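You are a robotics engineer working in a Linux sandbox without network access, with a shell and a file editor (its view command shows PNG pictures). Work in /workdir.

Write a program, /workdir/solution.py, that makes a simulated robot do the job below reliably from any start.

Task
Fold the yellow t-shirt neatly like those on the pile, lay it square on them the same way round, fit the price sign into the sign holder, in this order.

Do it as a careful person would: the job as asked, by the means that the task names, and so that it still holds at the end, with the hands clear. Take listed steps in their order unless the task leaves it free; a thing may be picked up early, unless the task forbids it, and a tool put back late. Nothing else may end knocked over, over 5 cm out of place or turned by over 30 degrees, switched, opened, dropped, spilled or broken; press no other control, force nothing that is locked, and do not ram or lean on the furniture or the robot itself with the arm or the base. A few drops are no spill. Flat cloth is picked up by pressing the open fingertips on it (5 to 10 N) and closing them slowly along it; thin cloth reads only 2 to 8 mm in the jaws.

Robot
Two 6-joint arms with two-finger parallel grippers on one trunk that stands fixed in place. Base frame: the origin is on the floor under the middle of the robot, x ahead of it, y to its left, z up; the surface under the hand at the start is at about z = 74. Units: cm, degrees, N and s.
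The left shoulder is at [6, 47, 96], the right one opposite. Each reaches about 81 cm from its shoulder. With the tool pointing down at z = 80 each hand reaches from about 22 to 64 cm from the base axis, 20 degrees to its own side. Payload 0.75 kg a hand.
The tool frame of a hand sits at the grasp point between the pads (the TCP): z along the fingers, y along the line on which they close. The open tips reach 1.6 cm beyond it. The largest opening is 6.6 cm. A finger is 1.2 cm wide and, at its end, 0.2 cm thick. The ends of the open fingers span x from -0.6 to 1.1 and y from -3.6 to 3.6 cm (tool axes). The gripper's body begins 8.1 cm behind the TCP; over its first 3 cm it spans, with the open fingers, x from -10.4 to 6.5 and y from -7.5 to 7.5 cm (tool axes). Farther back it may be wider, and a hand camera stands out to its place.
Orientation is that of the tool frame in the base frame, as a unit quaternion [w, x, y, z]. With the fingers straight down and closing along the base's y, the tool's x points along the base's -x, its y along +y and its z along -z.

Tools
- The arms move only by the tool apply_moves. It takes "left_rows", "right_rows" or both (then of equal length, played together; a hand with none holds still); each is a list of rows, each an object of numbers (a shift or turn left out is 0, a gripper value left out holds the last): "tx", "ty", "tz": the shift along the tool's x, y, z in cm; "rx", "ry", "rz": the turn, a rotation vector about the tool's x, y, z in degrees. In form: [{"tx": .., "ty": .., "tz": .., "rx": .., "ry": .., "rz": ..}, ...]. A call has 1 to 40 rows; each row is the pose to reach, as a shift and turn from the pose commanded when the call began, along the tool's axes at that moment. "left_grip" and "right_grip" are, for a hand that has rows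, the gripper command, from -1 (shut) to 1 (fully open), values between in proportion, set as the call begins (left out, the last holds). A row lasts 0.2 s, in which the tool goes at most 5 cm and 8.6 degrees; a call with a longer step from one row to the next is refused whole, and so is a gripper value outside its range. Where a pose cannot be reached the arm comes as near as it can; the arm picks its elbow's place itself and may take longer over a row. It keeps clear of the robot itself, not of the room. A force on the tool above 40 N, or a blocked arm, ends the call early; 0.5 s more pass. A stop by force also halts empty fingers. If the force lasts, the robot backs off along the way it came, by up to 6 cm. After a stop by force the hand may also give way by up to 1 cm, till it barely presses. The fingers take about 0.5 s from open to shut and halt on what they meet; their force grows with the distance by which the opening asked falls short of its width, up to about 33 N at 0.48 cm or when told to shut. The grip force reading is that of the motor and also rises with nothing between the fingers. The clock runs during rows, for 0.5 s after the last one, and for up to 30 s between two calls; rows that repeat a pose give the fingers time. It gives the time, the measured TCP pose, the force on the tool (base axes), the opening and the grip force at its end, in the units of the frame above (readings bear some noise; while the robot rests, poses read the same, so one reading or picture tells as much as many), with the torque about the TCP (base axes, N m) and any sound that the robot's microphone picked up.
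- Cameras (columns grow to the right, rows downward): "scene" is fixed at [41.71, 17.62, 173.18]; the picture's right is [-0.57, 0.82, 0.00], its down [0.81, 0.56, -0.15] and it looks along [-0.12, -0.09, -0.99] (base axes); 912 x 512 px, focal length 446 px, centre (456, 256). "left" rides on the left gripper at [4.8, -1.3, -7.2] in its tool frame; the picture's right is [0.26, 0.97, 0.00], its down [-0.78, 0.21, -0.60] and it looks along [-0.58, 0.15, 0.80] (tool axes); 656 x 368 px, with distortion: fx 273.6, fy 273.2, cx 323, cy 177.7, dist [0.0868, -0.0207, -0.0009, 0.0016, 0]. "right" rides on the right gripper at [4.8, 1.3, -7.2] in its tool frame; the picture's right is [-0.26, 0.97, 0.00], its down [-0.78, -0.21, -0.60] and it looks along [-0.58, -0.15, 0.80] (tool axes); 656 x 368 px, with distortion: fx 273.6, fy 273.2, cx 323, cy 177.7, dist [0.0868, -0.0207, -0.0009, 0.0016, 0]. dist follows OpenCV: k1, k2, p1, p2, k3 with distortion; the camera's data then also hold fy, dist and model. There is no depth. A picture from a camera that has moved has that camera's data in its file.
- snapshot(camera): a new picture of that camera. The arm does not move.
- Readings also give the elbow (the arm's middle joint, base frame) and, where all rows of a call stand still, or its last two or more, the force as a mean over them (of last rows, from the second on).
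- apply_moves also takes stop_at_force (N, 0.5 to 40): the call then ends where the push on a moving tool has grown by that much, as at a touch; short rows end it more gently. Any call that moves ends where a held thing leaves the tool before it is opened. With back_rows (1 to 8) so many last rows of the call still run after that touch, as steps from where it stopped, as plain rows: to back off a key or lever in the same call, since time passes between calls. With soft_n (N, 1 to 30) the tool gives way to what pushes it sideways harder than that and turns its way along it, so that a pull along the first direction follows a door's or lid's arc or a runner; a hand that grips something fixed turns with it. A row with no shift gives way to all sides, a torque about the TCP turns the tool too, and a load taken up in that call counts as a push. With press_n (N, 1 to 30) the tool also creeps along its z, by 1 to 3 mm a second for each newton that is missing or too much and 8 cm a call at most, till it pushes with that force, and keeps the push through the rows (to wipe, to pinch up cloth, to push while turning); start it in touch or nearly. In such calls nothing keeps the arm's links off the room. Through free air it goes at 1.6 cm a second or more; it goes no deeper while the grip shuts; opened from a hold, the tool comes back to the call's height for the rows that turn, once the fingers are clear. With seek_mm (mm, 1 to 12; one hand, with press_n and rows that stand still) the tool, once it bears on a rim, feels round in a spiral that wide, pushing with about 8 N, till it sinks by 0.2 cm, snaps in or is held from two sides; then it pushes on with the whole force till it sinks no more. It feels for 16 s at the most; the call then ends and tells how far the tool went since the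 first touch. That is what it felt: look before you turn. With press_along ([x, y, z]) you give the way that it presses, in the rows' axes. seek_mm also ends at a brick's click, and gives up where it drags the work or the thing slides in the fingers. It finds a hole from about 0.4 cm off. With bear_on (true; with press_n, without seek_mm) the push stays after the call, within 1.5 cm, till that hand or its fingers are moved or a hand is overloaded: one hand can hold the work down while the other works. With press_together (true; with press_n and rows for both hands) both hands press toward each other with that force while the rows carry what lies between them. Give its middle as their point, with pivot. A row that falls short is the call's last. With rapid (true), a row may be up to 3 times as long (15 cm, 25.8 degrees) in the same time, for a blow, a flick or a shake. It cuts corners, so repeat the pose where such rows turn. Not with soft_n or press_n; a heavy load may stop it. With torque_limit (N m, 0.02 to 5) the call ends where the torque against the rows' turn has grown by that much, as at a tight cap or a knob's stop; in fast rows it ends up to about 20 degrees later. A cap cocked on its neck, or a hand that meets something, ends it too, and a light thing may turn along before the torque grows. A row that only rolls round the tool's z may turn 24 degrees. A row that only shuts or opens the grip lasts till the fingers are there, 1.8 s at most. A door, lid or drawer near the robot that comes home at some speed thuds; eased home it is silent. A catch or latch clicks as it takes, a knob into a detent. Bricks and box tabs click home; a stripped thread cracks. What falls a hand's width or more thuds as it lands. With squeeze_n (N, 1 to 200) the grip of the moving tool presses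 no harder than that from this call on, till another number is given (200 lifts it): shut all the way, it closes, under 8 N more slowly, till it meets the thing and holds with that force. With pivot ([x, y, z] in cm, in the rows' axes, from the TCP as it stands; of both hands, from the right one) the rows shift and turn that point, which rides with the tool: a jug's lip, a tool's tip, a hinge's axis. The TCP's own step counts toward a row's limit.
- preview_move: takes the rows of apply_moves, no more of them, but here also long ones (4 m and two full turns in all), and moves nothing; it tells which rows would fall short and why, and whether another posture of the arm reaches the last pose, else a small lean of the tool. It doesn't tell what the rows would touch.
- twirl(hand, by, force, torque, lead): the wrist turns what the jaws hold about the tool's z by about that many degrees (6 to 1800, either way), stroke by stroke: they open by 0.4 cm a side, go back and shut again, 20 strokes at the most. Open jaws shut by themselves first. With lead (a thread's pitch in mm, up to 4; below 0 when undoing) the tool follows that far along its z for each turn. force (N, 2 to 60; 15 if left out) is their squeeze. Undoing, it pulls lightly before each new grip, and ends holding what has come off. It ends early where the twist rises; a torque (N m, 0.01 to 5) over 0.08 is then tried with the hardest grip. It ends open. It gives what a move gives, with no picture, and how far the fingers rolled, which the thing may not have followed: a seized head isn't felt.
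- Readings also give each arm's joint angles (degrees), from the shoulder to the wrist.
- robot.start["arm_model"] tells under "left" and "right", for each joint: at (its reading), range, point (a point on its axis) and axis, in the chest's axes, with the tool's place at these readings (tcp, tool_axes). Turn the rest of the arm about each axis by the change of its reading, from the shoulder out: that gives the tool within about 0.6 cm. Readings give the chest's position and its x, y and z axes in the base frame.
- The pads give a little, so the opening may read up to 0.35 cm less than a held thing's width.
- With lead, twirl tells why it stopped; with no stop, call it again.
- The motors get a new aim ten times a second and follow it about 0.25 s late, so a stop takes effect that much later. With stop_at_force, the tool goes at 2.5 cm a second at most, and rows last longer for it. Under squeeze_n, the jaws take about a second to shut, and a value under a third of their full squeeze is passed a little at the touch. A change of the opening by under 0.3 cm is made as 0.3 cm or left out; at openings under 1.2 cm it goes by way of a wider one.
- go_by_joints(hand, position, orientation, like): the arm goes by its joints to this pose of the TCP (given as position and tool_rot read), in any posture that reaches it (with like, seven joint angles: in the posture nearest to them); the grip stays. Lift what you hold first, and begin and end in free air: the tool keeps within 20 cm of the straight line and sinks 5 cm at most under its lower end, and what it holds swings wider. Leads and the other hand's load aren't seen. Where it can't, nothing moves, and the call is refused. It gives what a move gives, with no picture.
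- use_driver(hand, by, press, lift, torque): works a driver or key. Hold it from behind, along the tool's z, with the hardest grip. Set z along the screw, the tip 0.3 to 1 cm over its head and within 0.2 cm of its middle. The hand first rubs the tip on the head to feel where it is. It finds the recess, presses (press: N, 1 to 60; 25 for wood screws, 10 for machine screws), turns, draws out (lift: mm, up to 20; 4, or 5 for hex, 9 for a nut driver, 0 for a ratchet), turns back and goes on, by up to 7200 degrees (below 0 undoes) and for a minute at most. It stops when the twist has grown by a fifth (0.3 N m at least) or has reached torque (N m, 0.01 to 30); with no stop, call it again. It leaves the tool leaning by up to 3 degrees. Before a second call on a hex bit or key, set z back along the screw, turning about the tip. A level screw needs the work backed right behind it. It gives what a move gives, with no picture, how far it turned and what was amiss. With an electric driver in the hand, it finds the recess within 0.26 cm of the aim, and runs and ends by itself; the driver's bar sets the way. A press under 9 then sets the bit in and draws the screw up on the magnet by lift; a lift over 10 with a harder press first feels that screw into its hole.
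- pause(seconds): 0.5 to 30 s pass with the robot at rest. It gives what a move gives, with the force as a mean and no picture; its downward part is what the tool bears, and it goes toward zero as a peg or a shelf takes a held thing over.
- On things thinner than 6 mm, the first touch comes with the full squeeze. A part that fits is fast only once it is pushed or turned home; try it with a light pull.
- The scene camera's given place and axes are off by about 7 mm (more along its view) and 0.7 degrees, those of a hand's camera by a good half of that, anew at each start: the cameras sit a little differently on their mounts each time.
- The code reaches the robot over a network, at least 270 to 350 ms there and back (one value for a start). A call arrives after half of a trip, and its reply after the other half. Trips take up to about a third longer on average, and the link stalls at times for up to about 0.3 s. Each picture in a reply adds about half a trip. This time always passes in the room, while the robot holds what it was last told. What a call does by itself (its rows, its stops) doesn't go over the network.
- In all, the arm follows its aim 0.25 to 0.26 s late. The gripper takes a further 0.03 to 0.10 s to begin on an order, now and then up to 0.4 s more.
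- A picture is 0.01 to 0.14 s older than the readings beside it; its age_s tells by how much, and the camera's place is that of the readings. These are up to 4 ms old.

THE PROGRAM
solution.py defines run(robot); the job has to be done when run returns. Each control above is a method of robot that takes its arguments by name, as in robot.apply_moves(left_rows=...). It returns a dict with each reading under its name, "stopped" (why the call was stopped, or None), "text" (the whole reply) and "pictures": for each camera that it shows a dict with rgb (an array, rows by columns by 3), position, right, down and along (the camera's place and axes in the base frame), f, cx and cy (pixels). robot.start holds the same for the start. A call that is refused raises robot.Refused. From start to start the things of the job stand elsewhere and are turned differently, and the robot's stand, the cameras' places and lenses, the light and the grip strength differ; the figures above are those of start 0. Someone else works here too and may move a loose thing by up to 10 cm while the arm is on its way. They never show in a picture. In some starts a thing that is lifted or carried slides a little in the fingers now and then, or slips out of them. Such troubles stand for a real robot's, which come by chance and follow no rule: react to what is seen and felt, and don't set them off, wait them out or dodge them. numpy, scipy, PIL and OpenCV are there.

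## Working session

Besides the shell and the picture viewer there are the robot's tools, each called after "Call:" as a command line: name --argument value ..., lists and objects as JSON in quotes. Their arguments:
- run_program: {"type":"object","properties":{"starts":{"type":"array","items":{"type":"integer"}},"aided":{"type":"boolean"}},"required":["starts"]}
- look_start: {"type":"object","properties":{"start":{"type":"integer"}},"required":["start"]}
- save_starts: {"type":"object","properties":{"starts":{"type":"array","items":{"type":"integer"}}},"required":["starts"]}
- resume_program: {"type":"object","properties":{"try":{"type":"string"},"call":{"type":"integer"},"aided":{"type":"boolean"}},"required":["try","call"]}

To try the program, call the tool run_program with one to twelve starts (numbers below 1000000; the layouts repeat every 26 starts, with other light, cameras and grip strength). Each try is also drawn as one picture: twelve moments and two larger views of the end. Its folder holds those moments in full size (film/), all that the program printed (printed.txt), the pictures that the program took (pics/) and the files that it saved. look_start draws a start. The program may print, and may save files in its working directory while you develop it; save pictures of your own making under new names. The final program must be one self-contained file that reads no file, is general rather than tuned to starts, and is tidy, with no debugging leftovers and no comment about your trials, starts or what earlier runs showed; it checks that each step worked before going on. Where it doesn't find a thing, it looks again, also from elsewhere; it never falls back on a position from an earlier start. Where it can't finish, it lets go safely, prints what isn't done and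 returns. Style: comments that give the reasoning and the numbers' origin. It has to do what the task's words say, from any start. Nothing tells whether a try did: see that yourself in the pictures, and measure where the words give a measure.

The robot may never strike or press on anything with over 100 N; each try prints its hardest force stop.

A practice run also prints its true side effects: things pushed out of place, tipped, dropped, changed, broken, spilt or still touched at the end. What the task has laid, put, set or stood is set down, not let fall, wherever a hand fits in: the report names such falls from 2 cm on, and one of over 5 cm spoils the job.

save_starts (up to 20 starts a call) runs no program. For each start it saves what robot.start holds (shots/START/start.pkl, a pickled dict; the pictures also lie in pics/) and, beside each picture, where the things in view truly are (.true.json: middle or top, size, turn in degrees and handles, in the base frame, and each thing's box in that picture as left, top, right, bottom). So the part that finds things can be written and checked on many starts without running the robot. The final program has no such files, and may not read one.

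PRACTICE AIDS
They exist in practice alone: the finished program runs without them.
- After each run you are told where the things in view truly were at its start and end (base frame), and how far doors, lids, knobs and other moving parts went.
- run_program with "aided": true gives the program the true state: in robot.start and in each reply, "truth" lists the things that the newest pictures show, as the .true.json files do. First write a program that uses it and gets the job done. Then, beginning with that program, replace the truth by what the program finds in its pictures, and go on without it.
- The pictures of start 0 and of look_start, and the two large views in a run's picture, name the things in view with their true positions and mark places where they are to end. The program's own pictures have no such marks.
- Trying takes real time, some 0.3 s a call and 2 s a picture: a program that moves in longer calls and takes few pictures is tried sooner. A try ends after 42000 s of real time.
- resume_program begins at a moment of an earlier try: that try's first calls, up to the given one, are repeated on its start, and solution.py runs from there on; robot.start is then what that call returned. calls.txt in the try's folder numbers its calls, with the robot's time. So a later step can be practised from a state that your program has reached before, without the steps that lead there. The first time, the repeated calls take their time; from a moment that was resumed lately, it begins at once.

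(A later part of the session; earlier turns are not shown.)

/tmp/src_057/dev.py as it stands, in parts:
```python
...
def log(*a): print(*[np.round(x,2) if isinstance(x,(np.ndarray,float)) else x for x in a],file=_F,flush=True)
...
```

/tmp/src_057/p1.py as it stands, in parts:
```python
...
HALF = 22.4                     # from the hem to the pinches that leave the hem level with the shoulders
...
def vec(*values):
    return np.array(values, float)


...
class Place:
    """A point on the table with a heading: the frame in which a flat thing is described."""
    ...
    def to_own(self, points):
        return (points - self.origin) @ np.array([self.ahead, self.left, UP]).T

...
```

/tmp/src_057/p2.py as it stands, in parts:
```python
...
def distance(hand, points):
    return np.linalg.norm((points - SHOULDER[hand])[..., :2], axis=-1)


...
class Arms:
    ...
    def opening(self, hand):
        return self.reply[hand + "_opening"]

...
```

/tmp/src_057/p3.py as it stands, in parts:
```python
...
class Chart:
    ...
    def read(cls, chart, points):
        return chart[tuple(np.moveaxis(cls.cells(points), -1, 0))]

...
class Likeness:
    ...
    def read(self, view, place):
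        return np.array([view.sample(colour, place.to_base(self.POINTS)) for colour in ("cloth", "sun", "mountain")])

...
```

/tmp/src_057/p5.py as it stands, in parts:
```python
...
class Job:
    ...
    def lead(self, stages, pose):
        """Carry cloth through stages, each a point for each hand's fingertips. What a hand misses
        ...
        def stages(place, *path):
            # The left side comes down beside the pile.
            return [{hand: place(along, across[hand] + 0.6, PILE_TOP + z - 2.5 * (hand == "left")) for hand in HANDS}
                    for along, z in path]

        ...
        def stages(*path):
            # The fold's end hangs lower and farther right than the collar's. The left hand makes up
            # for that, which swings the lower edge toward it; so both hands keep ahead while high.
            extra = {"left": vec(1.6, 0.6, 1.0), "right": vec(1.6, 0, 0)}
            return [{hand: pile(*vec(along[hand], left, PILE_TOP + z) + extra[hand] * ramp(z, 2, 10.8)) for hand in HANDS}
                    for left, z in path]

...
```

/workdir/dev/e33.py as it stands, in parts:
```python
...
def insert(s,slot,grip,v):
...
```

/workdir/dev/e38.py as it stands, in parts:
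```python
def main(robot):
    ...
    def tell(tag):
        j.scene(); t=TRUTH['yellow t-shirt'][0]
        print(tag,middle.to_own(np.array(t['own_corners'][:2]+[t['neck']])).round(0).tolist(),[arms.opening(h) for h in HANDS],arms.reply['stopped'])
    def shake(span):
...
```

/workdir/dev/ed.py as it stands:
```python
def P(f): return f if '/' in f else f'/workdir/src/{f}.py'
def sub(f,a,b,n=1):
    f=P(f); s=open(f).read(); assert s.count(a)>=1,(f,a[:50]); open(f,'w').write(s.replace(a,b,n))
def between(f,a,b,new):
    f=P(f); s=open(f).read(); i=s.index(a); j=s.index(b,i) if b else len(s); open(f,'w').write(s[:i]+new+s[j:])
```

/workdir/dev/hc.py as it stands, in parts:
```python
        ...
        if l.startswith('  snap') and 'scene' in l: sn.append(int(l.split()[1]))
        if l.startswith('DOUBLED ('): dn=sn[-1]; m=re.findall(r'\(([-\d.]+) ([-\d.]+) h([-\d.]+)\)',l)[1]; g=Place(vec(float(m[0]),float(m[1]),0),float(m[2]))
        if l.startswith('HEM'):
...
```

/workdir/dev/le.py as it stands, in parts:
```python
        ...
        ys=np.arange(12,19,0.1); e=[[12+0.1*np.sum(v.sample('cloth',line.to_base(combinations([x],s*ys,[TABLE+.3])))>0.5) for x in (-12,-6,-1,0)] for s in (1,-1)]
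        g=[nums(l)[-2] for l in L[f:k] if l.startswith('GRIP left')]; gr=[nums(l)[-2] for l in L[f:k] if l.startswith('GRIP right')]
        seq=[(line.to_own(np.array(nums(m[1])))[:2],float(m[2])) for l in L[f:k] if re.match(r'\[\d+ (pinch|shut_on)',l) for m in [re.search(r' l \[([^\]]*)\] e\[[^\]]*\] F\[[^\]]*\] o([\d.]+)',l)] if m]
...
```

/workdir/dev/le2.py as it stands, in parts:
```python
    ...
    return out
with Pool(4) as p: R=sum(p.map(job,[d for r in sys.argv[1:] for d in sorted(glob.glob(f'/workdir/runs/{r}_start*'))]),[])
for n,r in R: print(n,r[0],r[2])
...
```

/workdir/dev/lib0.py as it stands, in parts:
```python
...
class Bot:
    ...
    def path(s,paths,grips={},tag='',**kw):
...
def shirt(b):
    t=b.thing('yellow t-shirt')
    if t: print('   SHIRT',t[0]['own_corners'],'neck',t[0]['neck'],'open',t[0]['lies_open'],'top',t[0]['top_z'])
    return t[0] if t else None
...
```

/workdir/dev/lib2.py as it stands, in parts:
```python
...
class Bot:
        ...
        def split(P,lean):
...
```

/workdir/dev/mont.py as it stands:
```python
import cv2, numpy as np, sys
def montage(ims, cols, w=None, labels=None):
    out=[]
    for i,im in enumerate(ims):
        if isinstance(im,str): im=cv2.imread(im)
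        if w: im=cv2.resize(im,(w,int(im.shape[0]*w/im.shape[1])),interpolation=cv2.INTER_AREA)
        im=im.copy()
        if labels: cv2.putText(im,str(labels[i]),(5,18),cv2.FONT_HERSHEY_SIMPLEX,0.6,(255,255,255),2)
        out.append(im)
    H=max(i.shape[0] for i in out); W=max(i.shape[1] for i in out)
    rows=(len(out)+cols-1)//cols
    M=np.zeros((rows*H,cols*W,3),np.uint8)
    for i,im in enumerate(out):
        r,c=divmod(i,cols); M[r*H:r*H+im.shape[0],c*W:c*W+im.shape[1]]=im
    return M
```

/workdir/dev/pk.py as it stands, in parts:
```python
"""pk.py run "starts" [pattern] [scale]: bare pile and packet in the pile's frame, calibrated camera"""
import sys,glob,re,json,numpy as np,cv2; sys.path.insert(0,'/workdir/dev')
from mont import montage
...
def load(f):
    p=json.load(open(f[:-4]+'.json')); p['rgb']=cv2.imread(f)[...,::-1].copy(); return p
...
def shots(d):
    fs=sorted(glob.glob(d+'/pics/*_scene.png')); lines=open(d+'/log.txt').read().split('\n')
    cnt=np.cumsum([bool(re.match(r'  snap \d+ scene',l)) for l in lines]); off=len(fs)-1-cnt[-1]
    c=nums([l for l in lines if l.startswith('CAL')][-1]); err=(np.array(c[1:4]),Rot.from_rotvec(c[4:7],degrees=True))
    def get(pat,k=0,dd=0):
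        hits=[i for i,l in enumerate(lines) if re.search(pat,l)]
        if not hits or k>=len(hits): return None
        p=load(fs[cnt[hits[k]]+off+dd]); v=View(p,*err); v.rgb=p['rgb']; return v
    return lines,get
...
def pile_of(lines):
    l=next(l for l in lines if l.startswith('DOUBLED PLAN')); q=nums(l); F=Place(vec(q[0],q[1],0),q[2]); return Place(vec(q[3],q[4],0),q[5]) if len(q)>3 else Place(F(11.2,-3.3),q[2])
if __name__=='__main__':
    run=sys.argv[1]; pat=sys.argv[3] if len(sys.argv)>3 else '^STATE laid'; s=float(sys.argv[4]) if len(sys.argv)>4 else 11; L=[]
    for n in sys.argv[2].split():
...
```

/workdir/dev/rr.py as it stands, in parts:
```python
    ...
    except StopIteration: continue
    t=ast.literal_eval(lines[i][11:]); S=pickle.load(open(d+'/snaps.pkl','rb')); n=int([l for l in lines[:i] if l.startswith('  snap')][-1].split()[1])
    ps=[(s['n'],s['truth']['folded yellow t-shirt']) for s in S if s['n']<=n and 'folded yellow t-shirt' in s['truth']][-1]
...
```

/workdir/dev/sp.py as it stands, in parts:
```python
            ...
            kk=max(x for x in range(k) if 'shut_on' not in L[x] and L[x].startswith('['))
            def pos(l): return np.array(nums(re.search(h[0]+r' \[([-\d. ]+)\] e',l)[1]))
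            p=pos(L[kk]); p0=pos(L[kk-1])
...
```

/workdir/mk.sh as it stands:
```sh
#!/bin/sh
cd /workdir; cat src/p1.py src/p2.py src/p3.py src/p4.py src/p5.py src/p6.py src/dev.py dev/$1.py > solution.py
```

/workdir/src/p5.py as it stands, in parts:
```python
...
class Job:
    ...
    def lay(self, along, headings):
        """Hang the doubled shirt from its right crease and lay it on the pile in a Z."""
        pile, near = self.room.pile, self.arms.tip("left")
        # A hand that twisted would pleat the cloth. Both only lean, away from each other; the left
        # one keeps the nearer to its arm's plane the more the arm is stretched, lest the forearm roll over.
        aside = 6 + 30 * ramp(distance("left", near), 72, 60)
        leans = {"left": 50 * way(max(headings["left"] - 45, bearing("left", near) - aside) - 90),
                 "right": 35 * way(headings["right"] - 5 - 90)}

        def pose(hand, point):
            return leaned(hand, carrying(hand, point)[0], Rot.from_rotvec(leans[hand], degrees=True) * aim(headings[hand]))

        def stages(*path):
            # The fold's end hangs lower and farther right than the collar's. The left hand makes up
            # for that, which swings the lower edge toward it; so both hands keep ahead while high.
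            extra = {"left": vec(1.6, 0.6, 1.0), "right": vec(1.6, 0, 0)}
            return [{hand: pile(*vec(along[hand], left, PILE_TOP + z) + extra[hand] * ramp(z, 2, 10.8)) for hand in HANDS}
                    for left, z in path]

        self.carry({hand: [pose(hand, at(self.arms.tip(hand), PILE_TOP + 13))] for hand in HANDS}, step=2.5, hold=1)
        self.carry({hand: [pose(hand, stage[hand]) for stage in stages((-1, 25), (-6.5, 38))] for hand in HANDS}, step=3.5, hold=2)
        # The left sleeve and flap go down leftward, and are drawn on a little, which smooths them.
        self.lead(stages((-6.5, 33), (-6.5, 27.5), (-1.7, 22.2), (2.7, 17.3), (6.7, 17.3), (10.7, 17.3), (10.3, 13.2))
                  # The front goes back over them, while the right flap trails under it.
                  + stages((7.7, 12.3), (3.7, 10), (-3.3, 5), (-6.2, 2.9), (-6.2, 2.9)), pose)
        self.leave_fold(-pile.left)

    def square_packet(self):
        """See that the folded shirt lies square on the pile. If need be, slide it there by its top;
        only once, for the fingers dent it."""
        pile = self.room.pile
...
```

View /workdir/view/a.jpg

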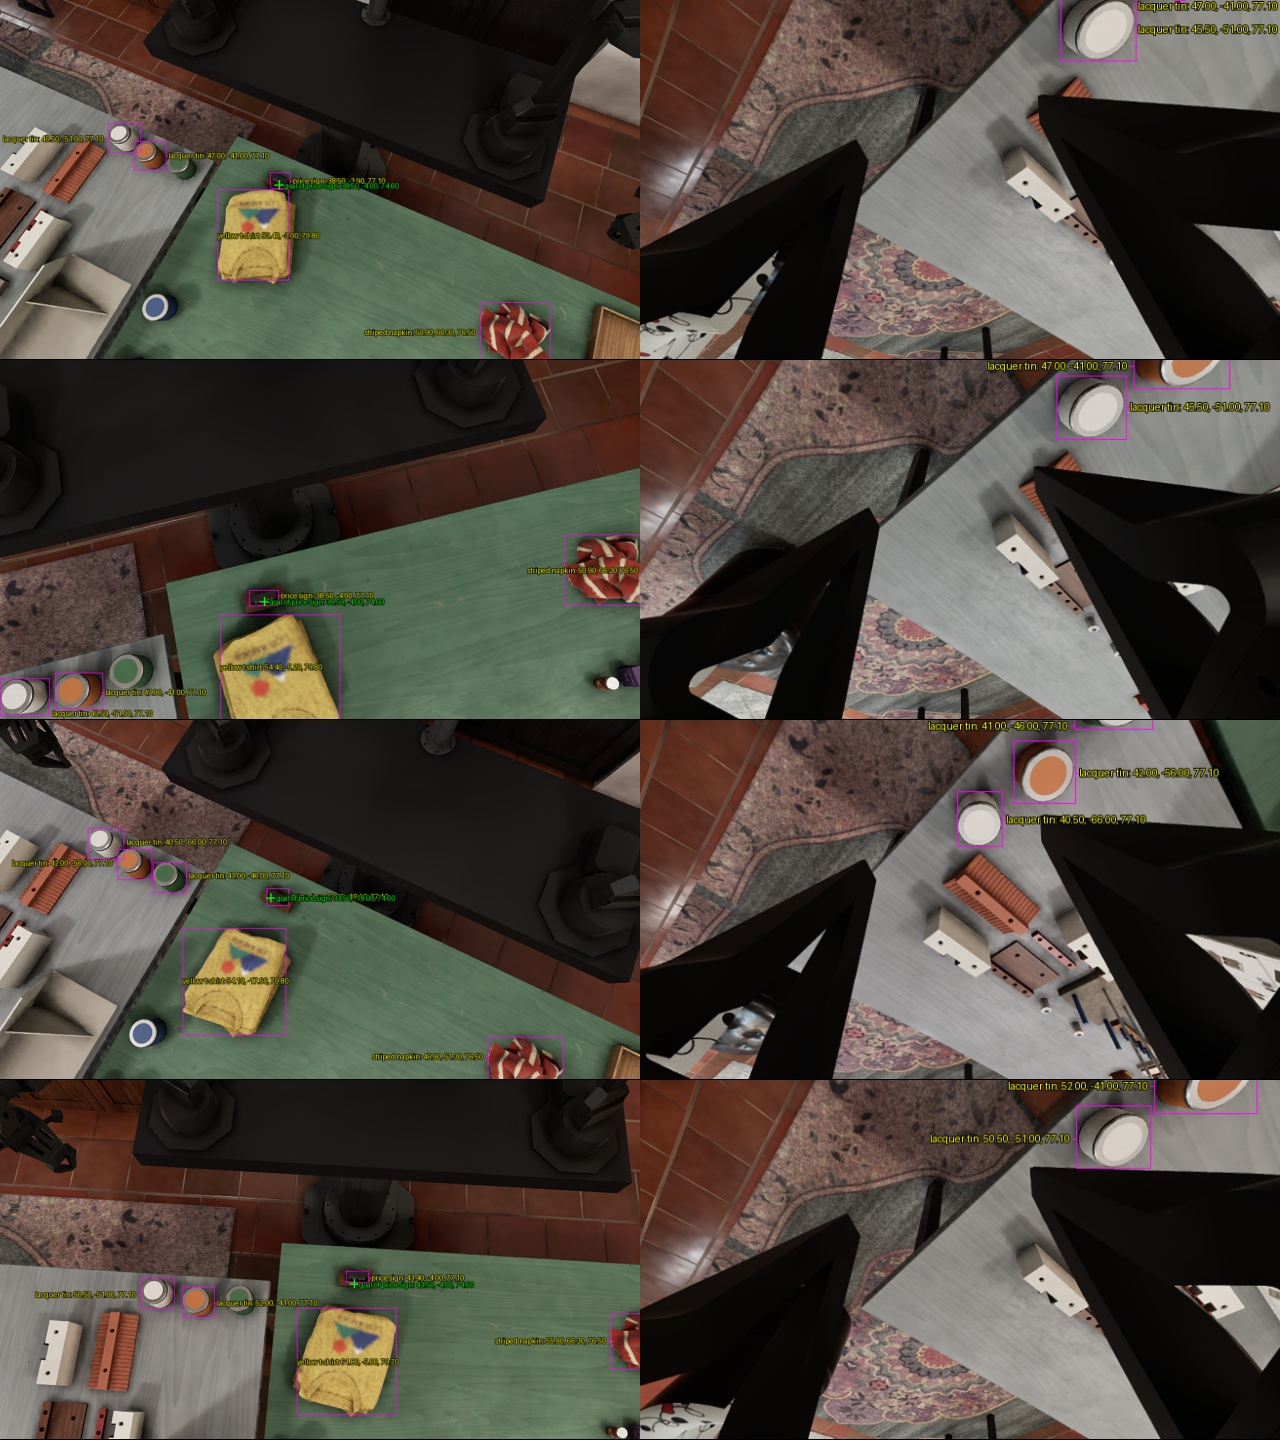

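```bash
cd /workdir && cat > dev/wd.py <<'E'
import sys,pickle,ast; sys.path.insert(0,'/workdir/dev')
from pk import *
from un import V
R=[]
for r in sys.argv[1:]:
  for d in sorted(glob.glob(f'/workdir/runs/{r}_start*')):
    lines=open(d+'/log.txt').read().split('\n')
    try: P=pile_of(lines); i=next(i for i,l in enumerate(lines) if l.startswith('STATE laid'))
    except StopIteration: continue
    t=ast.literal_eval(lines[i][11:]); c=P.to_own(np.array(t['corners']))[:,:2]; c=c[np.argsort(np.arctan2(c[:,1],c[:,0]))]
    hem=[l.split() for l in lines[:i] if l.startswith('HEM ')]
    gl=[float(re.findall(r'\(([\d.]+),',l)[-1]) for l in lines[:i] if l.startswith('GRIP left')][-1]
    ha=[np.array(x.split(),float) for x in re.findall(r'\[([-\d. ]+)\]',[l for l in lines[:i] if l.startswith('HELD AT')][-1])]
    S=pickle.load(open(d+'/snaps.pkl','rb')); sn=[]
    for l in lines[:i]:
        if l.startswith('  snap') and 'scene' in l: sn.append(int(l.split()[1]))
        if l.startswith('DOUBLED ('): dn=sn[-1]
        if l.startswith('FLAT ('): fn=sn[-1]; m=re.findall(r'\(([-\d.]+) ([-\d.]+) h([-\d.]+)\)',l); g,h=[Place(vec(float(q[0]),float(q[1]),0),float(q[2])) for q in m]; land=g.to_own(h(HALF))[0]; dh=h.heading-g.heading
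    T=lambda n:(next(s for s in S if s['n']==n)['truth'].get('yellow t-shirt') or [None])[0]
    td,tf=T(dn),T(fn); n=int(d.split('start')[1])
    row=[n%26,int(r),n,t['lies_open']*100,c[2,1]-c[1,1],c[3,1]-c[0,1],c[1,1],c[2,1],t['top_z'],t['centre'][2],float(hem[0][3]),gl,ha[0][1],ha[1][1],land,dh,tf['top_z'] if tf else np.nan,td['top_z'] if td else np.nan,np.linalg.norm(np.subtract(*tf['own_corners'][:2])) if tf else np.nan,P.to_own(np.array(t['own_corners'][0]))[1],P.to_own(np.array(t['own_corners'][1]))[1],distance('right',P(8,0)),distance('left',P(-8,0))]
    R.append(row)
R=np.array(sorted(R)); names='lay run n open wfar wnear right left top zc thR thL vL vR land dh ftop dtop hemw hemL hemR dR dL'.split()
print(' '.join('%5s'%n for n in names))
for r in R: print(' '.join('%5.4g'%round(x,2 if abs(x)<1 else 1) for x in r))
ok=~np.isnan(R).any(1); C=np.corrcoef(R[ok].T)
for k in (3,4,5): print(' '.join('%5.2f'%x for x in C[k]))
pickle.dump((names,R),open('/tmp/wd.pkl','wb'))
E
python3 dev/wd.py 046 048 050 053 057
```

```text
  lay   run     n  open  wfar wnear right  left   top    zc   thR   thL    vL    vR  land    dh  ftop  dtop  hemw  hemL  hemR    dR    dL
    1    48   261    30  18.6  18.4  -9.2   9.4  82.4  79.4  0.36  0.31  -8.1  -7.7   1.3   0.2  80.1    80  29.5   5.2    -6  72.8  68.3
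    1    50   157    30  15.8  16.8 -10.2   5.5  83.2  79.8  0.23  0.29  -8.2    -9     1  -3.7  78.4    81  31.1  -1.2  -8.9  72.8  66.7
    1    53   235    30  18.2  16.9    -8  10.2  81.3  79.3  0.37  0.31  -8.3  -7.7  0.18  -5.7  77.7  79.9  30.2   3.1  -5.3  71.8  66.8
    2    46   210    28  18.1  15.7  -8.6   9.5  82.1  79.5  0.38  0.35  -8.1  -8.4  -1.2  -4.6  76.9  80.8  30.9   1.7  -3.5  69.5    69
    2    53   210    28    18  17.7  -8.9   9.1  81.5  79.3  0.38  0.38  -8.2  -8.1  -1.6  -2.2  80.1  79.9  27.9   2.6  -2.4  61.7  69.6
    2    57   314    25  15.8  13.7  -7.4   8.4  82.3  79.8  0.26  0.29  -8.7  -8.7   0.3  -3.9  80.4  79.8  30.8  -1.8    -3  69.6    69
    4    46   212    27  17.5  15.7  -9.2   8.4  81.5  79.3  0.41  0.44    -8    -8 -0.48  -1.9  80.7  79.8  29.1   2.5  -4.4  72.7  65.5
    4    53   212    27    16  14.8  -8.2   7.9  82.3  79.7  0.32   0.3  -8.3  -7.6  -2.5  -3.3  80.1  79.9  27.5   2.6 -0.12  71.3  65.2
    5    46   213    28  16.7  14.7  -8.2   8.5  82.4  79.7  0.29  0.26  -7.9  -7.8  -1.6   1.5    80  80.9  31.3  0.31  -5.4  68.7  69.2
    8    46   216    27  14.1  17.1  -6.3   7.9  82.9  79.7  0.29  0.32  -8.2  -8.1 -0.87  -3.8  80.3  79.9    31 -0.35 -0.63  62.8  68.6
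    8    48   268    27  16.8  17.8  -8.2   8.6  83.7  79.8  0.23  0.36  -8.3  -8.2   1.5   2.4  77.6  81.5  31.4   1.2  -3.7  62.5  68.9
    8    53   242    27    16  16.2  -6.6   9.4  81.8  79.6  0.29  0.31  -8.3  -8.4  -1.5  -1.6  81.1    80  30.9  0.13  -2.2    65  67.8
    9    46   217    24  15.9  15.7  -8.4   7.5  82.8  79.8  0.35  0.32  -8.4    -8 -0.97  -3.8  78.7  79.9  29.7   2.2  -7.4  72.4  69.3
   10    48   270    28  19.1  17.7 -10.2   8.8  81.2  79.3  0.38  0.34    -8  -8.1  -2.1  -7.4  78.6  79.7  28.8  0.63  -9.1  74.3  66.9
   10    53   244    26  17.4  14.1  -8.4     9  81.8  79.5  0.41  0.29  -8.8  -8.4  -1.5    -5  77.2  80.1  29.5  0.19  -5.2  74.4  63.2
   10    57   322    25  15.6  14.1  -7.4   8.2    83  79.8  0.26  0.37  -8.6  -8.2  -2.5  -4.2  76.7  79.8  28.8  -4.2  -3.3  74.6  67.1
   11    57   323    25  15.5    14  -6.6   8.9  82.2  79.8  0.27  0.31  -8.3    -8 -0.41  -4.8  77.6    80  30.3  -1.5  -3.8  71.4  67.5
   12    48   246    27  18.1  16.9  -9.4   8.6  84.3  79.7  0.28  0.24  -8.2  -8.2   2.2   7.5  78.5  82.1  31.5   2.2    -8  72.8  68.9
   12    53   246    28  15.5  16.3  -7.6   7.8  82.7  79.7  0.29  0.34  -8.2  -7.9  -1.3  -3.6  80.1  79.9  30.3   1.5 -0.49  71.6  68.4
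   12    57   324    28  17.8  15.9  -8.6   9.3  81.5  79.4  0.35  0.33  -8.2  -8.6  -1.8  -6.9    79  79.8  30.5  0.57    -5  71.6    68
   13    46   221    26  15.2  15.6  -5.9   9.3  82.2  79.6  0.39  0.27    -8  -8.8   4.8    -5  79.1  81.1    31  -1.8  -3.6  70.5  66.7
   13    57   325    28  17.4  16.6  -7.8   9.6  81.8  79.4  0.41  0.31  -8.3  -8.2    -2  -2.9  77.9  79.8  29.5   2.1  -5.4  70.5  68.3
   14    57   326    27  17.9  15.9  -8.5   9.4  82.5  79.7  0.31   0.5  -8.4  -8.2  -1.1  -4.6  77.8  79.6    30  -1.9  -1.9  72.4  69.6
   15    48   249    25  16.4  12.6    -8   8.4  82.4  79.8   0.4  0.24  -8.1  -8.4  0.21  -3.7    78  79.8  30.5   0.3  -4.2  71.1  66.6
   15    57   327    29    16  17.5  -6.3   9.7  81.8  79.5  0.35  0.35  -8.4  -8.9  0.15  -4.4  78.2  80.2  30.2     2  -5.2  70.5  65.4
   16    46   224    29  17.9  17.5  -8.9     9  81.9  79.3  0.31  0.29  -8.4  -8.5  -2.5  -2.8    77  79.9  29.5   2.6  -6.9  70.2  67.9
   16    48   250    26  16.3  12.6  -7.7   8.6  84.4  79.8  0.47  0.29  -8.7  -8.7  0.55     1  77.6  83.7  31.2  0.76  -7.7    70  66.3
   16    50   302    24  14.7    14  -6.3   8.4  83.1    80  0.27  0.27  -8.4  -8.3 -0.69   3.2  80.3  81.7  30.9  -2.4 -0.96  72.5  67.6
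   16    53   302    27  17.2  14.7  -8.7   8.5    82  79.6   0.3  0.42  -8.3  -8.3  -1.5    -3  79.5    80  30.9   2.7    -1  70.2    67
   16    57   328    28  18.7  15.6    -9   9.7  81.7  79.4  0.33   0.3  -8.1  -8.5  -1.3  -3.1  77.8  79.8  29.5   2.9  -5.8  70.1  66.9
   17    46   225    29  19.1  16.9  -8.3  10.9  81.6  79.3  0.38  0.32  -7.8    -8    -1  -5.4  78.3  80.2  29.5   5.2  -4.4  71.2  70.8
   17    48   251    24  13.1  15.1  -7.6   5.5    83  80.1  0.31  0.31  -8.1  -7.5  -0.8   0.8  80.3  80.3  26.4  -1.8  -2.1  72.8  70.9
   17    57   329    27  15.4  15.9  -7.1   8.3  82.4  79.7  0.26  0.36  -8.1  -8.3 -0.12  -3.2  79.1  79.9  30.3  -1.7  -2.7    73  70.9
   18    46   226    28  17.5    18  -9.3   8.2  81.7  79.3  0.38  0.32  -8.3  -7.5  -1.7  -1.5  80.8  79.9  26.2   4.3  -1.4  74.6    70
   18    50   304    29  19.3  18.3  -9.9   9.4  81.9  79.4  0.43  0.34  -8.2  -7.2  -1.2  -1.1  80.5  80.4  27.9     2  -6.4  74.4    70
   18    53   304    30  17.5    18  -7.2  10.2  81.3  79.2  0.38  0.36  -8.1  -8.1  -2.5  -0.1  77.1    80    29   1.3  -5.4  73.3  70.4
   18    57   330    30  20.1  18.2 -10.3   9.8  81.7  79.3  0.41  0.32  -8.1  -8.3    -3  -2.2    77  80.6  24.8   3.7  -6.2  73.3  68.7
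   19    46   227    28    18  16.5    -8   9.9  81.8  79.4  0.35  0.35  -8.2  -8.5 -0.61  -3.6  76.8  79.8  30.9   1.6  -3.4  68.4  69.4
   19    48   253    28  19.4  14.4  -9.2  10.2  81.7  79.5   0.4  0.28  -8.6  -8.3  -1.2  -6.6    80  79.8  30.5   1.2    -7  68.9  69.3
   19    50   305    28  18.8  16.7  -8.8   9.9  81.8  79.5  0.41  0.27  -8.8  -8.8  -1.6  -2.9  79.7  81.3  30.1 -0.54  -6.7  69.6  69.7
   19    53   305    24  15.5  14.3  -7.3   8.1  82.8  79.9  0.31  0.26  -8.5  -8.3  -1.9  -4.8  78.2  80.7  31.2    -4  -2.8  68.3  69.4
   19    57   331    28  18.3  17.3    -9   9.3  81.6  79.5  0.36  0.34  -8.2  -7.8 -0.68    -5  76.9  80.1  29.6  0.21  -6.2  70.4    69
   22    48   256    27  17.6  16.6  -7.2  10.5  81.5  79.4  0.39  0.37  -8.3  -8.1 -0.55  -6.5  79.5  79.7  31.7   3.2  -4.4    72  67.7
   23    46   231    28  19.6    17 -10.2   9.3  82.4  79.5  0.27   0.3    -8  -8.3  0.63  -5.2  80.6  79.9  30.6   1.7  -8.3  72.1  70.8
   23    53   231    29  18.4  18.4  -7.9  10.6  82.1  79.3  0.34  0.34    -8  -7.8 -0.34    -4    81  80.3  29.8  0.59  -7.1  72.2  70.5
   23    57   309    29  19.3    16  -8.1  11.2  81.9  79.4   0.4  0.35  -8.4  -8.9  -1.2  -2.8  77.8    80  28.7  0.31  -7.5  72.4  70.4
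   25    46   233    29  18.6  16.3  -8.4  10.2  82.3  79.4   0.3   0.3  -8.3    -8  0.75  -3.7  80.8  79.9    30   3.9  -6.8  71.9  71.2
   25    48   259    26  14.6  17.6  -7.6     7  82.5  79.8   0.3   0.3  -8.1  -7.2 -0.23  -1.4    80  79.7  30.4 -0.98  -1.3  74.4  70.4
   25    53   233    29  19.7    18    -9  10.7  81.4  79.3  0.34   0.3  -8.2  -8.1 -0.25  -2.8    80  79.9  30.3   2.1  -6.2  71.2  71.1
 0.04  0.04 -0.12  1.00  0.68  0.70 -0.47  0.51 -0.46 -0.78  0.24  0.15  0.32  0.01 -0.08 -0.11 -0.05 -0.15 -0.19  0.62 -0.43  0.04  0.17
 0.24  0.02  0.06  0.68  1.00  0.43 -0.70  0.74 -0.50 -0.79  0.46  0.13  0.13 -0.03 -0.16 -0.18 -0.12 -0.13 -0.20  0.60 -0.60  0.12  0.21
 0.15 -0.08 -0.10  0.70  0.43  1.00 -0.35  0.27 -0.34 -0.61  0.05  0.23  0.45  0.31 -0.01  0.05  0.12 -0.21 -0.29  0.48 -0.23  0.01  0.40
```

```bash
cd /workdir && cat > /tmp/e.py <<'E'
import sys; sys.path.insert(0,'/workdir/dev')
from ed import *
sub('p5','''        # The left sleeve and flap go down leftward, and are drawn on a little, which smooths them.
        self.lead(stages((-6.5, 33), (-6.5, 27.5), (-1.7, 22.2), (2.7, 17.3), (6.7, 17.3), (10.7, 17.3), (10.3, 13.2))
                  # The front goes back over them, while the right flap trails under it.
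                  + stages((7.7, 12.3), (3.7, 10), (-3.3, 5), (-6.2, 2.9), (-6.2, 2.9)), pose)
''','''        # The left sleeve and flap go down leftward, and are drawn on a little, which smooths them.
        sweep = np.array([(-1.7, 22.2), (2.7, 17.3), (6.7, 17.3), (10.7, 17.3), (10.3, 13.2),
                          # The front goes back over them, while the right flap trails under it.
                          (7.7, 12.3), (3.7, 10), (-3.3, 5), (-6.2, 2.9), (-6.2, 2.9)])
        # From a thin hold at the shoulder, the shirt would come out 2 cm narrower than from a thick one.
        size = np.interp(self.arms.opening("right"), (0.28, 0.34), (1.09, 0.98))
        log('SIZE', self.arms.opening("right"), size)  #DEV
        self.lead(stages((-6.5, 33), (-6.5, 27.5 * size), *size * sweep), pose)
''')
E
python3 /tmp/e.py; for d in runs/057_*; do grep -E "^\[[0-9]+ carry" $d/log.txt | tail -16 | sed -E 's/.*\| r .* o([0-9.]+) g.*/\1/; s/.*\] r .* o([0-9.]+) g.*/\1/' | tr '\n' ' '; echo; done
```

```text
0.4 0.4 0.4 0.4 0.4 0.4 0.4 0.4 0.4 0.4 0.4 0.4 0.4 0.4 0.4 0.4 
0.26 0.26 0.26 0.26 0.26 0.26 0.26 0.26 0.26 0.26 0.26 0.26 0.26 0.26 0.26 0.26 
0.26 0.26 0.26 0.24 0.24 0.24 0.24 0.24 0.24 0.24 0.24 0.24 0.24 0.24 0.24 0.24 
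0.27 0.27 0.27 0.27 0.27 0.27 0.27 0.27 0.27 0.27 0.27 0.27 0.27 0.27 0.27 0.27 
0.35 0.35 0.35 0.35 0.35 0.35 0.35 0.35 0.35 0.35 0.35 0.35 0.34 0.34 0.34 0.34 
0.41 0.41 0.41 0.38 0.38 0.38 0.38 0.38 0.38 0.38 0.38 0.38 0.38 0.38 0.38 0.38 
0.31 0.31 0.31 0.31 0.31 0.31 0.31 0.31 0.31 0.31 0.31 0.31 0.31 0.31 0.31 0.31 
0.35 0.35 0.38 0.35 0.35 0.35 0.35 0.35 0.35 0.35 0.35 0.35 0.35 0.35 0.35 0.35 
0.33 0.33 0.33 0.33 0.33 0.33 0.33 0.33 0.33 0.33 0.33 0.33 0.33 0.33 0.33 0.33 
0.26 0.26 0.26 0.26 0.26 0.26 0.26 0.26 0.26 0.26 0.26 0.26 0.26 0.26 0.26 0.26 
0.41 0.41 0.41 0.4 0.4 0.4 0.4 0.4 0.4 0.4 0.4 0.4 0.4 0.4 0.4 0.4 
0.36 0.36 0.36 0.34 0.34 0.36 0.36 0.36 0.36 0.36 0.36 0.36 0.36 0.34 0.36 0.36 
```

```bash
cd /workdir && ./mk.sh e31; rm -f /tmp/mock/log.txt; ERR=1 python3 dev/mock.py 19 | tail -3; grep SIZE /tmp/mock/log.txt
```

```text
Not done: folding the t-shirt onto the pile; the shirt does not lie neatly folded and square on the pile.
Not done: fitting the price sign; the sign does not go into the slot.
19 ok 624.6 []
SIZE 1.0 0.98
```

Call:
run_program --starts '[332,333,334,335,336,337,338,339,340,341,342,343]' --aided true

```text
start 332: the program ran to its end; ended at 402 s after 224 calls; force stops 0; side effects: none; picture: runs/058_start332/film.png
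truly, at the start (base frame, cm): yellow t-shirt middle [58.6, 23.6, 77.2], its own corners (two of the hem, then the upper outer ends) [[50.4, 24.7, 74.2], [57.5, 24.4, 74.2], [60.2, 12.4, 74.1], [55.3, 32.4, 74.1]], the middle of its top edge [65.3, 19.0, 74.5], 20% lying open; price sign middle [40.7, -16.9, 76.5], turned -94.0 degrees; sign holder top [33.5, -9.0, 74.6], turned -90.0 degrees; lacquer tin middle [41.0, -36.0, 77.1], turned 0.0 degrees; folded yellow t-shirt middle [64.8, -2.3, 77.1], turned -73.0 degrees; folded yellow t-shirt middle [64.6, -1.6, 75.0], turned -76.0 degrees; lacquer tin middle [42.0, -46.0, 77.1], turned 0.0 degrees
truly, at the end (base frame, cm): yellow t-shirt middle [61.1, -4.0, 79.7], its own corners (two of the hem, then the upper outer ends) [[70.0, -1.1, 78.3], [70.2, -3.8, 78.5], [63.7, 1.4, 79.7], [63.7, -5.0, 78.3]], the middle of its top edge [72.4, -2.5, 78.6], 27% lying open; price sign middle [33.4, -8.9, 77.1], turned -90.0 degrees; lacquer tin middle [40.5, -56.0, 77.1], turned 0.0 degrees; lacquer tin middle [42.0, -46.0, 77.1], turned 0.0 degrees; lacquer tin middle [41.0, -36.0, 77.1], turned 0.0 degrees
Done: the t-shirt lies folded on the pile, and the price sign is in its holder.

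start 333: the program ran to its end; ended at 392 s after 223 calls; force stops 0; side effects: none; picture: runs/058_start333/film.png
truly, at the start (base frame, cm): yellow t-shirt middle [55.0, 35.1, 77.2], its own corners (two of the hem, then the upper outer ends) [[46.8, 33.4, 74.2], [53.7, 35.5, 74.2], [60.1, 25.0, 74.1], [49.0, 42.3, 74.1]], the middle of its top edge [62.8, 32.9, 74.5], 19% lying open; price sign middle [38.9, -13.5, 76.5], turned -66.0 degrees; sign holder top [38.5, -4.0, 74.6], turned -90.0 degrees; folded yellow t-shirt middle [57.0, -1.8, 77.1], turned -102.0 degrees; lacquer tin middle [46.0, -31.0, 77.1], turned 0.0 degrees; folded yellow t-shirt middle [56.9, -1.8, 75.0], turned -105.0 degrees; lacquer tin middle [47.0, -41.0, 77.1], turned 0.0 degrees
truly, at the end (base frame, cm): yellow t-shirt middle [58.9, -1.2, 79.5], its own corners (two of the hem, then the upper outer ends) [[69.4, -1.9, 78.3], [68.3, -9.0, 78.7], [61.7, 2.3, 79.1], [61.1, -4.1, 78.2]], the middle of its top edge [68.9, -3.9, 79.1], 27% lying open; price sign middle [38.6, -3.9, 77.1], turned -90.0 degrees; sign holder top [38.5, -4.0, 74.6], turned -90.0 degrees; lacquer tin middle [45.5, -51.0, 77.1], turned 0.0 degrees; striped napkin middle [50.9, 66.3, 76.5], its own corners [[43.1, 67.8, 74.1], [47.1, 60.0, 74.2], [46.5, 57.2, 74.1], [61.1, 70.6, 75.0]], 19% lying open; lacquer tin middle [47.0, -41.0, 77.1], turned 0.0 degrees
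Done: the t-shirt lies folded on the pile, and the price sign is in its holder.

start 334: the program ran to its end; ended at 394 s after 220 calls; force stops 0; side effects: none; picture: runs/058_start334/film.png
truly, at the start (base frame, cm): yellow t-shirt middle [62.4, 34.2, 77.2], its own corners (two of the hem, then the upper outer ends) [[54.2, 35.8, 74.2], [61.3, 35.0, 74.2], [63.1, 22.8, 74.1], [59.7, 43.1, 74.1]], the middle of its top edge [68.7, 29.0, 74.5], 19% lying open; price sign middle [34.7, -16.5, 76.5], turned -102.0 degrees; sign holder top [38.5, -4.0, 74.6], turned -90.0 degrees; lacquer tin middle [46.0, -31.0, 77.1], turned 0.0 degrees; folded yellow t-shirt middle [60.7, -5.4, 77.1], turned -97.0 degrees; folded yellow t-shirt middle [60.5, -5.7, 75.0], turned -100.0 degrees; striped napkin middle [50.9, 66.3, 76.5], its own corners [[43.1, 67.8, 74.1], [47.1, 60.0, 74.2], [46.5, 57.2, 74.1], [61.1, 70.6, 75.0]], 19% lying open
truly, at the end (base frame, cm): yellow t-shirt middle [57.3, -4.3, 79.4], its own corners (two of the hem, then the upper outer ends) [[67.2, -4.6, 78.3], [65.7, -10.4, 78.5], [59.7, 0.0, 79.1], [59.8, -8.4, 78.2]], the middle of its top edge [67.4, -5.8, 79.1], 26% lying open; price sign middle [38.5, -3.9, 77.1], turned -90.0 degrees; sign holder top [38.5, -4.0, 74.6], turned -90.0 degrees; lacquer tin middle [45.5, -51.0, 77.1], turned 0.0 degrees; striped napkin middle [50.9, 66.3, 76.5], its own corners [[43.1, 67.8, 74.1], [47.1, 60.0, 74.2], [46.5, 57.2, 74.1], [61.1, 70.6, 75.0]], 19% lying open; lacquer tin middle [47.0, -41.0, 77.1], turned 0.0 degrees
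Done: the t-shirt lies folded on the pile, and the price sign is in its holder.

start 335: the program ran to its end; ended at 465 s after 267 calls; force stops 0; side effects: none; picture: runs/058_start335/film.png
truly, at the start (base frame, cm): yellow t-shirt middle [57.9, 29.6, 77.2], its own corners (two of the hem, then the upper outer ends) [[49.6, 29.2, 74.2], [56.7, 30.2, 74.2], [61.4, 18.8, 74.1], [53.1, 37.7, 74.1]], the middle of its top edge [65.3, 26.2, 74.5], 19% lying open; price sign middle [46.4, -18.3, 76.5], turned -68.0 degrees; sign holder top [43.5, -9.0, 74.6], turned -90.0 degrees; lacquer tin middle [51.0, -36.0, 77.1], turned 0.0 degrees; folded yellow t-shirt middle [65.8, -10.1, 77.1], turned -83.0 degrees; folded yellow t-shirt middle [65.9, -9.3, 75.0], turned -86.0 degrees; striped napkin middle [55.9, 61.3, 76.5], its own corners [[48.0, 62.8, 74.1], [52.0, 55.0, 74.2], [51.5, 52.3, 74.1], [66.0, 65.6, 75.0]], 19% lying open
truly, at the end (base frame, cm): yellow t-shirt middle [61.8, -9.0, 79.4], its own corners (two of the hem, then the upper outer ends) [[70.1, -9.9, 78.3], [71.4, -17.5, 78.4], [64.1, -4.8, 79.2], [65.7, -12.4, 78.7]], the middle of its top edge [72.0, -11.6, 78.9], 27% lying open; price sign middle [43.4, -9.0, 77.1], turned -90.0 degrees; lacquer tin middle [50.5, -56.0, 77.1], turned 0.0 degrees; lacquer tin middle [52.0, -46.0, 77.1], turned 0.0 degrees; striped napkin middle [55.9, 61.3, 76.5], its own corners [[48.0, 62.8, 74.1], [52.0, 55.0, 74.2], [51.5, 52.3, 74.1], [66.0, 65.6, 75.0]], 19% lying open
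Done: the t-shirt lies folded on the pile, and the price sign is in its holder.

start 336: the program ran to its end; ended at 472 s after 262 calls; force stops 0; side effects: none; picture: runs/058_start336/film.png
truly, at the start (base frame, cm): yellow t-shirt middle [50.4, 37.1, 77.2], its own corners (two of the hem, then the upper outer ends) [[42.1, 37.0, 74.2], [49.2, 37.7, 74.2], [53.4, 26.1, 74.1], [46.0, 45.3, 74.1]], the middle of its top edge [57.7, 33.3, 74.5], 19% lying open; price sign middle [44.4, -10.8, 76.5], turned -124.0 degrees; sign holder top [33.5, 1.0, 74.6], turned -90.0 degrees; lacquer tin middle [41.0, -26.0, 77.1], turned 0.0 degrees; folded yellow t-shirt middle [55.8, 6.0, 77.1], turned -88.0 degrees; folded yellow t-shirt middle [55.7, 6.4, 75.0], turned -90.0 degrees; lacquer tin middle [42.0, -36.0, 77.1], turned 0.0 degrees
truly, at the end (base frame, cm): yellow t-shirt middle [53.9, 3.3, 79.5], its own corners (two of the hem, then the upper outer ends) [[64.8, 6.0, 78.3], [65.5, -0.5, 78.3], [57.0, 8.0, 79.1], [53.5, 0.8, 79.1]], the middle of its top edge [63.7, 3.5, 78.8], 27% lying open; price sign middle [33.4, 1.1, 77.1], turned -90.0 degrees; sign holder top [33.5, 1.0, 74.6], turned -90.0 degrees; striped napkin middle [45.9, 71.3, 76.5], its own corners [[38.0, 72.8, 74.1], [42.0, 65.0, 74.2], [41.5, 62.3, 74.1], [56.0, 75.6, 75.0]], 19% lying open; lacquer tin middle [40.5, -46.0, 77.1], turned 0.0 degrees; lacquer tin middle [42.0, -36.0, 77.1], turned 0.0 degrees
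Done: the t-shirt lies folded on the pile, and the price sign is in its holder.

start 337: the program ran to its end; ended at 586 s after 319 calls; force stops 0; side effects: none; picture: runs/058_start337/film.png
truly, at the start (base frame, cm): yellow t-shirt middle [57.1, 24.5, 77.2], its own corners (two of the hem, then the upper outer ends) [[48.9, 25.7, 74.2], [56.0, 25.3, 74.2], [58.5, 13.2, 74.1], [54.0, 33.3, 74.1]], the middle of its top edge [63.7, 19.8, 74.5], 19% lying open; price sign middle [46.6, -17.8, 76.5], turned -70.0 degrees; sign holder top [43.5, -4.0, 74.6], turned -90.0 degrees; lacquer tin middle [51.0, -31.0, 77.1], turned 0.0 degrees; folded yellow t-shirt middle [64.4, -1.7, 77.1], turned -67.0 degrees; folded yellow t-shirt middle [64.1, -1.4, 75.0], turned -70.0 degrees
truly, at the end (base frame, cm): yellow t-shirt middle [60.4, -0.8, 79.7], its own corners (two of the hem, then the upper outer ends) [[67.3, -0.3, 78.4], [69.4, -2.7, 78.3], [62.3, 2.6, 79.8], [64.4, 0.5, 78.8]], the middle of its top edge [72.3, -0.1, 78.7], 29% lying open; price sign middle [43.5, -4.0, 77.1], turned -91.0 degrees; sign holder top [43.5, -4.0, 74.6], turned -90.0 degrees; lacquer tin middle [50.5, -51.0, 77.1], turned 0.0 degrees; striped napkin middle [55.9, 66.3, 76.5], its own corners [[48.0, 67.8, 74.1], [52.0, 60.0, 74.2], [51.5, 57.3, 74.1], [66.0, 70.6, 75.0]], 19% lying open; lacquer tin middle [52.0, -41.0, 77.1], turned 0.0 degrees
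Done: the t-shirt lies folded on the pile, and the price sign is in its holder.

start 338: the program ran to its end; ended at 438 s after 223 calls; force stops 0; side effects: none; picture: runs/058_start338/film.png
truly, at the start (base frame, cm): yellow t-shirt middle [47.8, 38.2, 77.2], its own corners (two of the hem, then the upper outer ends) [[39.8, 35.8, 74.2], [46.5, 38.4, 74.2], [53.7, 28.5, 74.1], [41.3, 44.9, 74.1]], the middle of its top edge [55.8, 36.6, 74.5], 19% lying open; price sign middle [32.0, -7.2, 76.5], turned -63.0 degrees; sign holder top [33.5, 1.0, 74.6], turned -90.0 degrees; folded yellow t-shirt middle [50.3, 3.6, 77.1], turned -86.0 degrees; folded yellow t-shirt middle [50.3, 4.1, 75.0], turned -89.0 degrees; lacquer tin middle [41.0, -26.0, 77.1], turned 0.0 degrees; lacquer tin middle [42.0, -36.0, 77.1], turned 0.0 degrees
truly, at the end (base frame, cm): yellow t-shirt middle [49.6, 4.7, 79.6], its own corners (two of the hem, then the upper outer ends) [[57.1, 5.5, 78.3], [60.2, 1.6, 78.3], [52.0, 8.8, 80.1], [53.1, 4.7, 78.2]], the middle of its top edge [60.7, 3.3, 78.6], 30% lying open; price sign middle [33.5, 1.1, 77.1], turned -90.0 degrees; sign holder top [33.5, 1.0, 74.6], turned -90.0 degrees; lacquer tin middle [40.5, -46.0, 77.1], turned 0.0 degrees; striped napkin middle [45.9, 71.3, 76.5], its own corners [[38.1, 72.8, 74.1], [42.1, 65.0, 74.2], [41.5, 62.2, 74.1], [56.1, 75.6, 75.0]], 19% lying open; lacquer tin middle [42.0, -36.0, 77.1], turned 0.0 degrees
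Done: the t-shirt lies folded on the pile, and the price sign is in its holder.

start 339: the program ran to its end; ended at 421 s after 240 calls; force stops 0; side effects: none; picture: runs/058_start339/film.png
truly, at the start (base frame, cm): yellow t-shirt middle [54.6, 22.5, 77.2], its own corners (two of the hem, then the upper outer ends) [[46.5, 24.6, 74.2], [53.6, 23.4, 74.2], [54.7, 11.1, 74.1], [52.5, 31.6, 74.1]], the middle of its top edge [60.6, 17.0, 74.5], 19% lying open; price sign middle [40.5, -13.0, 76.5], turned -100.0 degrees; sign holder top [38.5, -4.0, 74.6], turned -90.0 degrees; folded yellow t-shirt middle [57.2, -1.8, 77.1], turned -76.0 degrees; lacquer tin middle [46.0, -31.0, 77.1], turned 0.0 degrees; folded yellow t-shirt middle [57.1, -0.9, 75.0], turned -78.0 degrees
truly, at the end (base frame, cm): yellow t-shirt middle [53.1, -3.4, 79.3], its own corners (two of the hem, then the upper outer ends) [[60.5, 0.4, 78.4], [64.2, -7.3, 78.3], [55.8, -0.8, 79.5], [55.0, -4.0, 79.0]], the middle of its top edge [64.6, -3.0, 78.6], 30% lying open; price sign middle [38.6, -3.9, 77.1], turned -90.0 degrees; lacquer tin middle [45.5, -51.0, 77.1], turned 0.0 degrees; lacquer tin middle [47.0, -41.0, 77.1], turned 0.0 degrees
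Done: the t-shirt lies folded on the pile, and the price sign is in its holder.

start 340: the program ran to its end; ended at 483 s after 266 calls; force stops 0; side effects: none; picture: runs/058_start340/film.png
truly, at the start (base frame, cm): yellow t-shirt middle [53.9, 14.6, 77.2], its own corners (two of the hem, then the upper outer ends) [[45.9, 12.1, 74.2], [52.5, 14.8, 74.2], [60.0, 5.0, 74.1], [47.2, 21.2, 74.1]], the middle of its top edge [61.9, 13.2, 74.5], 19% lying open; price sign middle [37.7, -30.6, 76.5], turned -76.0 degrees; sign holder top [33.5, -19.0, 74.6], turned -90.0 degrees; folded yellow t-shirt middle [55.6, -19.7, 77.1], turned -88.0 degrees; folded yellow t-shirt middle [55.5, -19.4, 75.0], turned -91.0 degrees; lacquer tin middle [41.0, -46.0, 77.1], turned 0.0 degrees
truly, at the end (base frame, cm): yellow t-shirt middle [53.5, -18.0, 79.6], its own corners (two of the hem, then the upper outer ends) [[62.9, -18.1, 78.3], [62.0, -22.7, 78.3], [56.7, -15.5, 80.5], [55.1, -19.3, 78.2]], the middle of its top edge [63.4, -20.5, 78.7], 29% lying open; price sign middle [33.4, -18.9, 77.1], turned -91.0 degrees; lacquer tin middle [40.5, -66.0, 77.1], turned 0.0 degrees; lacquer tin middle [42.0, -56.0, 77.1], turned 0.0 degrees; lacquer tin middle [41.0, -46.0, 77.1], turned 0.0 degrees; striped napkin middle [45.9, 51.3, 76.5], its own corners [[38.1, 52.8, 74.1], [42.0, 45.0, 74.2], [41.5, 42.2, 74.1], [56.1, 55.6, 75.0]], 19% lying open
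Done: the t-shirt lies folded on the pile, and the price sign is in its holder.

start 341: the program ran to its end; ended at 413 s after 218 calls; force stops 0; side effects: none; picture: runs/058_start341/film.png
truly, at the start (base frame, cm): yellow t-shirt middle [61.9, 24.0, 77.2], its own corners (two of the hem, then the upper outer ends) [[53.6, 24.7, 74.2], [60.8, 24.7, 74.2], [63.8, 12.7, 74.1], [58.3, 32.6, 74.1]], the middle of its top edge [68.7, 19.6, 74.5], 19% lying open; price sign middle [35.1, -24.3, 76.5], turned -67.0 degrees; sign holder top [38.5, -14.0, 74.6], turned -90.0 degrees; folded yellow t-shirt middle [55.4, -16.3, 77.1], turned -72.0 degrees; folded yellow t-shirt middle [55.2, -15.6, 75.0], turned -75.0 degrees; lacquer tin middle [46.0, -41.0, 77.1], turned 0.0 degrees
truly, at the end (base frame, cm): yellow t-shirt middle [52.5, -14.0, 79.5], its own corners (two of the hem, then the upper outer ends) [[59.9, -10.4, 78.3], [64.0, -17.0, 78.3], [54.2, -11.5, 80.2], [55.7, -13.7, 78.7]], the middle of its top edge [63.9, -14.4, 78.6], 30% lying open; price sign middle [38.6, -13.9, 77.1], turned -90.0 degrees; sign holder top [38.5, -14.0, 74.6], turned -90.0 degrees; lacquer tin middle [45.5, -61.0, 77.1], turned 0.0 degrees; lacquer tin middle [47.0, -51.0, 77.1], turned 0.0 degrees; striped napkin middle [50.9, 56.4, 76.5], its own corners [[43.1, 57.8, 74.1], [47.0, 50.0, 74.2], [46.7, 46.9, 74.1], [61.0, 60.5, 75.1]], 19% lying open; lacquer tin middle [46.0, -41.0, 77.1], turned 0.0 degrees
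Done: the t-shirt lies folded on the pile, and the price sign is in its holder.

start 342: the program ran to its end; ended at 589 s after 323 calls; force stops 0; side effects: none; picture: runs/058_start342/film.png
truly, at the start (base frame, cm): yellow t-shirt middle [59.2, 42.2, 77.2], its own corners (two of the hem, then the upper outer ends) [[51.1, 40.1, 74.2], [57.9, 42.5, 74.2], [64.9, 32.3, 74.1], [52.8, 49.1, 74.1]], the middle of its top edge [67.1, 40.4, 74.5], 19% lying open; price sign middle [39.5, -7.9, 76.5], turned -74.0 degrees; sign holder top [38.5, 6.0, 74.6], turned -90.0 degrees; lacquer tin middle [46.0, -21.0, 77.1], turned 0.0 degrees; lacquer tin middle [47.0, -31.0, 77.1], turned 0.0 degrees
truly, at the end (base frame, cm): yellow t-shirt middle [65.3, 8.1, 80.0], its own corners (two of the hem, then the upper outer ends) [[72.7, 7.4, 79.7], [74.5, 5.7, 78.7], [67.0, 11.7, 80.9], [67.6, 9.7, 78.2]], the middle of its top edge [76.2, 6.3, 78.9], 26% lying open; price sign middle [38.4, 6.1, 77.1], turned -90.0 degrees; sign holder top [38.5, 6.0, 74.6], turned -90.0 degrees; striped napkin middle [50.9, 76.3, 76.5], its own corners [[43.0, 77.8, 74.1], [47.0, 70.0, 74.2], [46.5, 67.3, 74.1], [61.0, 80.6, 75.0]], 19% lying open; lacquer tin middle [45.5, -41.0, 77.1], turned 0.0 degrees
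Done: the t-shirt lies folded on the pile, and the price sign is in its holder.

start 343: the program ran to its end; ended at 467 s after 260 calls; force stops 0; side effects: none; picture: runs/058_start343/film.png
truly, at the start (base frame, cm): yellow t-shirt middle [53.8, 39.3, 77.2], its own corners (two of the hem, then the upper outer ends) [[46.8, 34.7, 74.2], [52.4, 39.1, 74.2], [62.2, 31.6, 74.1], [45.6, 43.8, 74.1]], the middle of its top edge [61.9, 40.0, 74.5], 19% lying open; price sign middle [45.1, -11.0, 76.5], turned -122.0 degrees; sign holder top [38.5, 1.0, 74.6], turned -90.0 degrees; lacquer tin middle [46.0, -26.0, 77.1], turned 0.0 degrees; folded yellow t-shirt middle [58.0, 4.3, 77.1], turned -89.0 degrees; folded yellow t-shirt middle [57.8, 4.6, 75.0], turned -92.0 degrees
truly, at the end (base frame, cm): yellow t-shirt middle [55.2, 1.6, 79.4], its own corners (two of the hem, then the upper outer ends) [[63.7, 4.7, 78.3], [66.7, -6.0, 78.2], [58.1, 4.3, 79.1], [56.0, -0.2, 78.8]], the middle of its top edge [65.4, 2.3, 78.8], 29% lying open; price sign middle [38.4, 1.1, 77.1], turned -91.0 degrees; sign holder top [38.5, 1.0, 74.6], turned -90.0 degrees; lacquer tin middle [45.5, -46.0, 77.1], turned 0.0 degrees; lacquer tin middle [47.0, -36.0, 77.1], turned 0.0 degrees
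Done: the t-shirt lies folded on the pile, and the price sign is in its holder.
```

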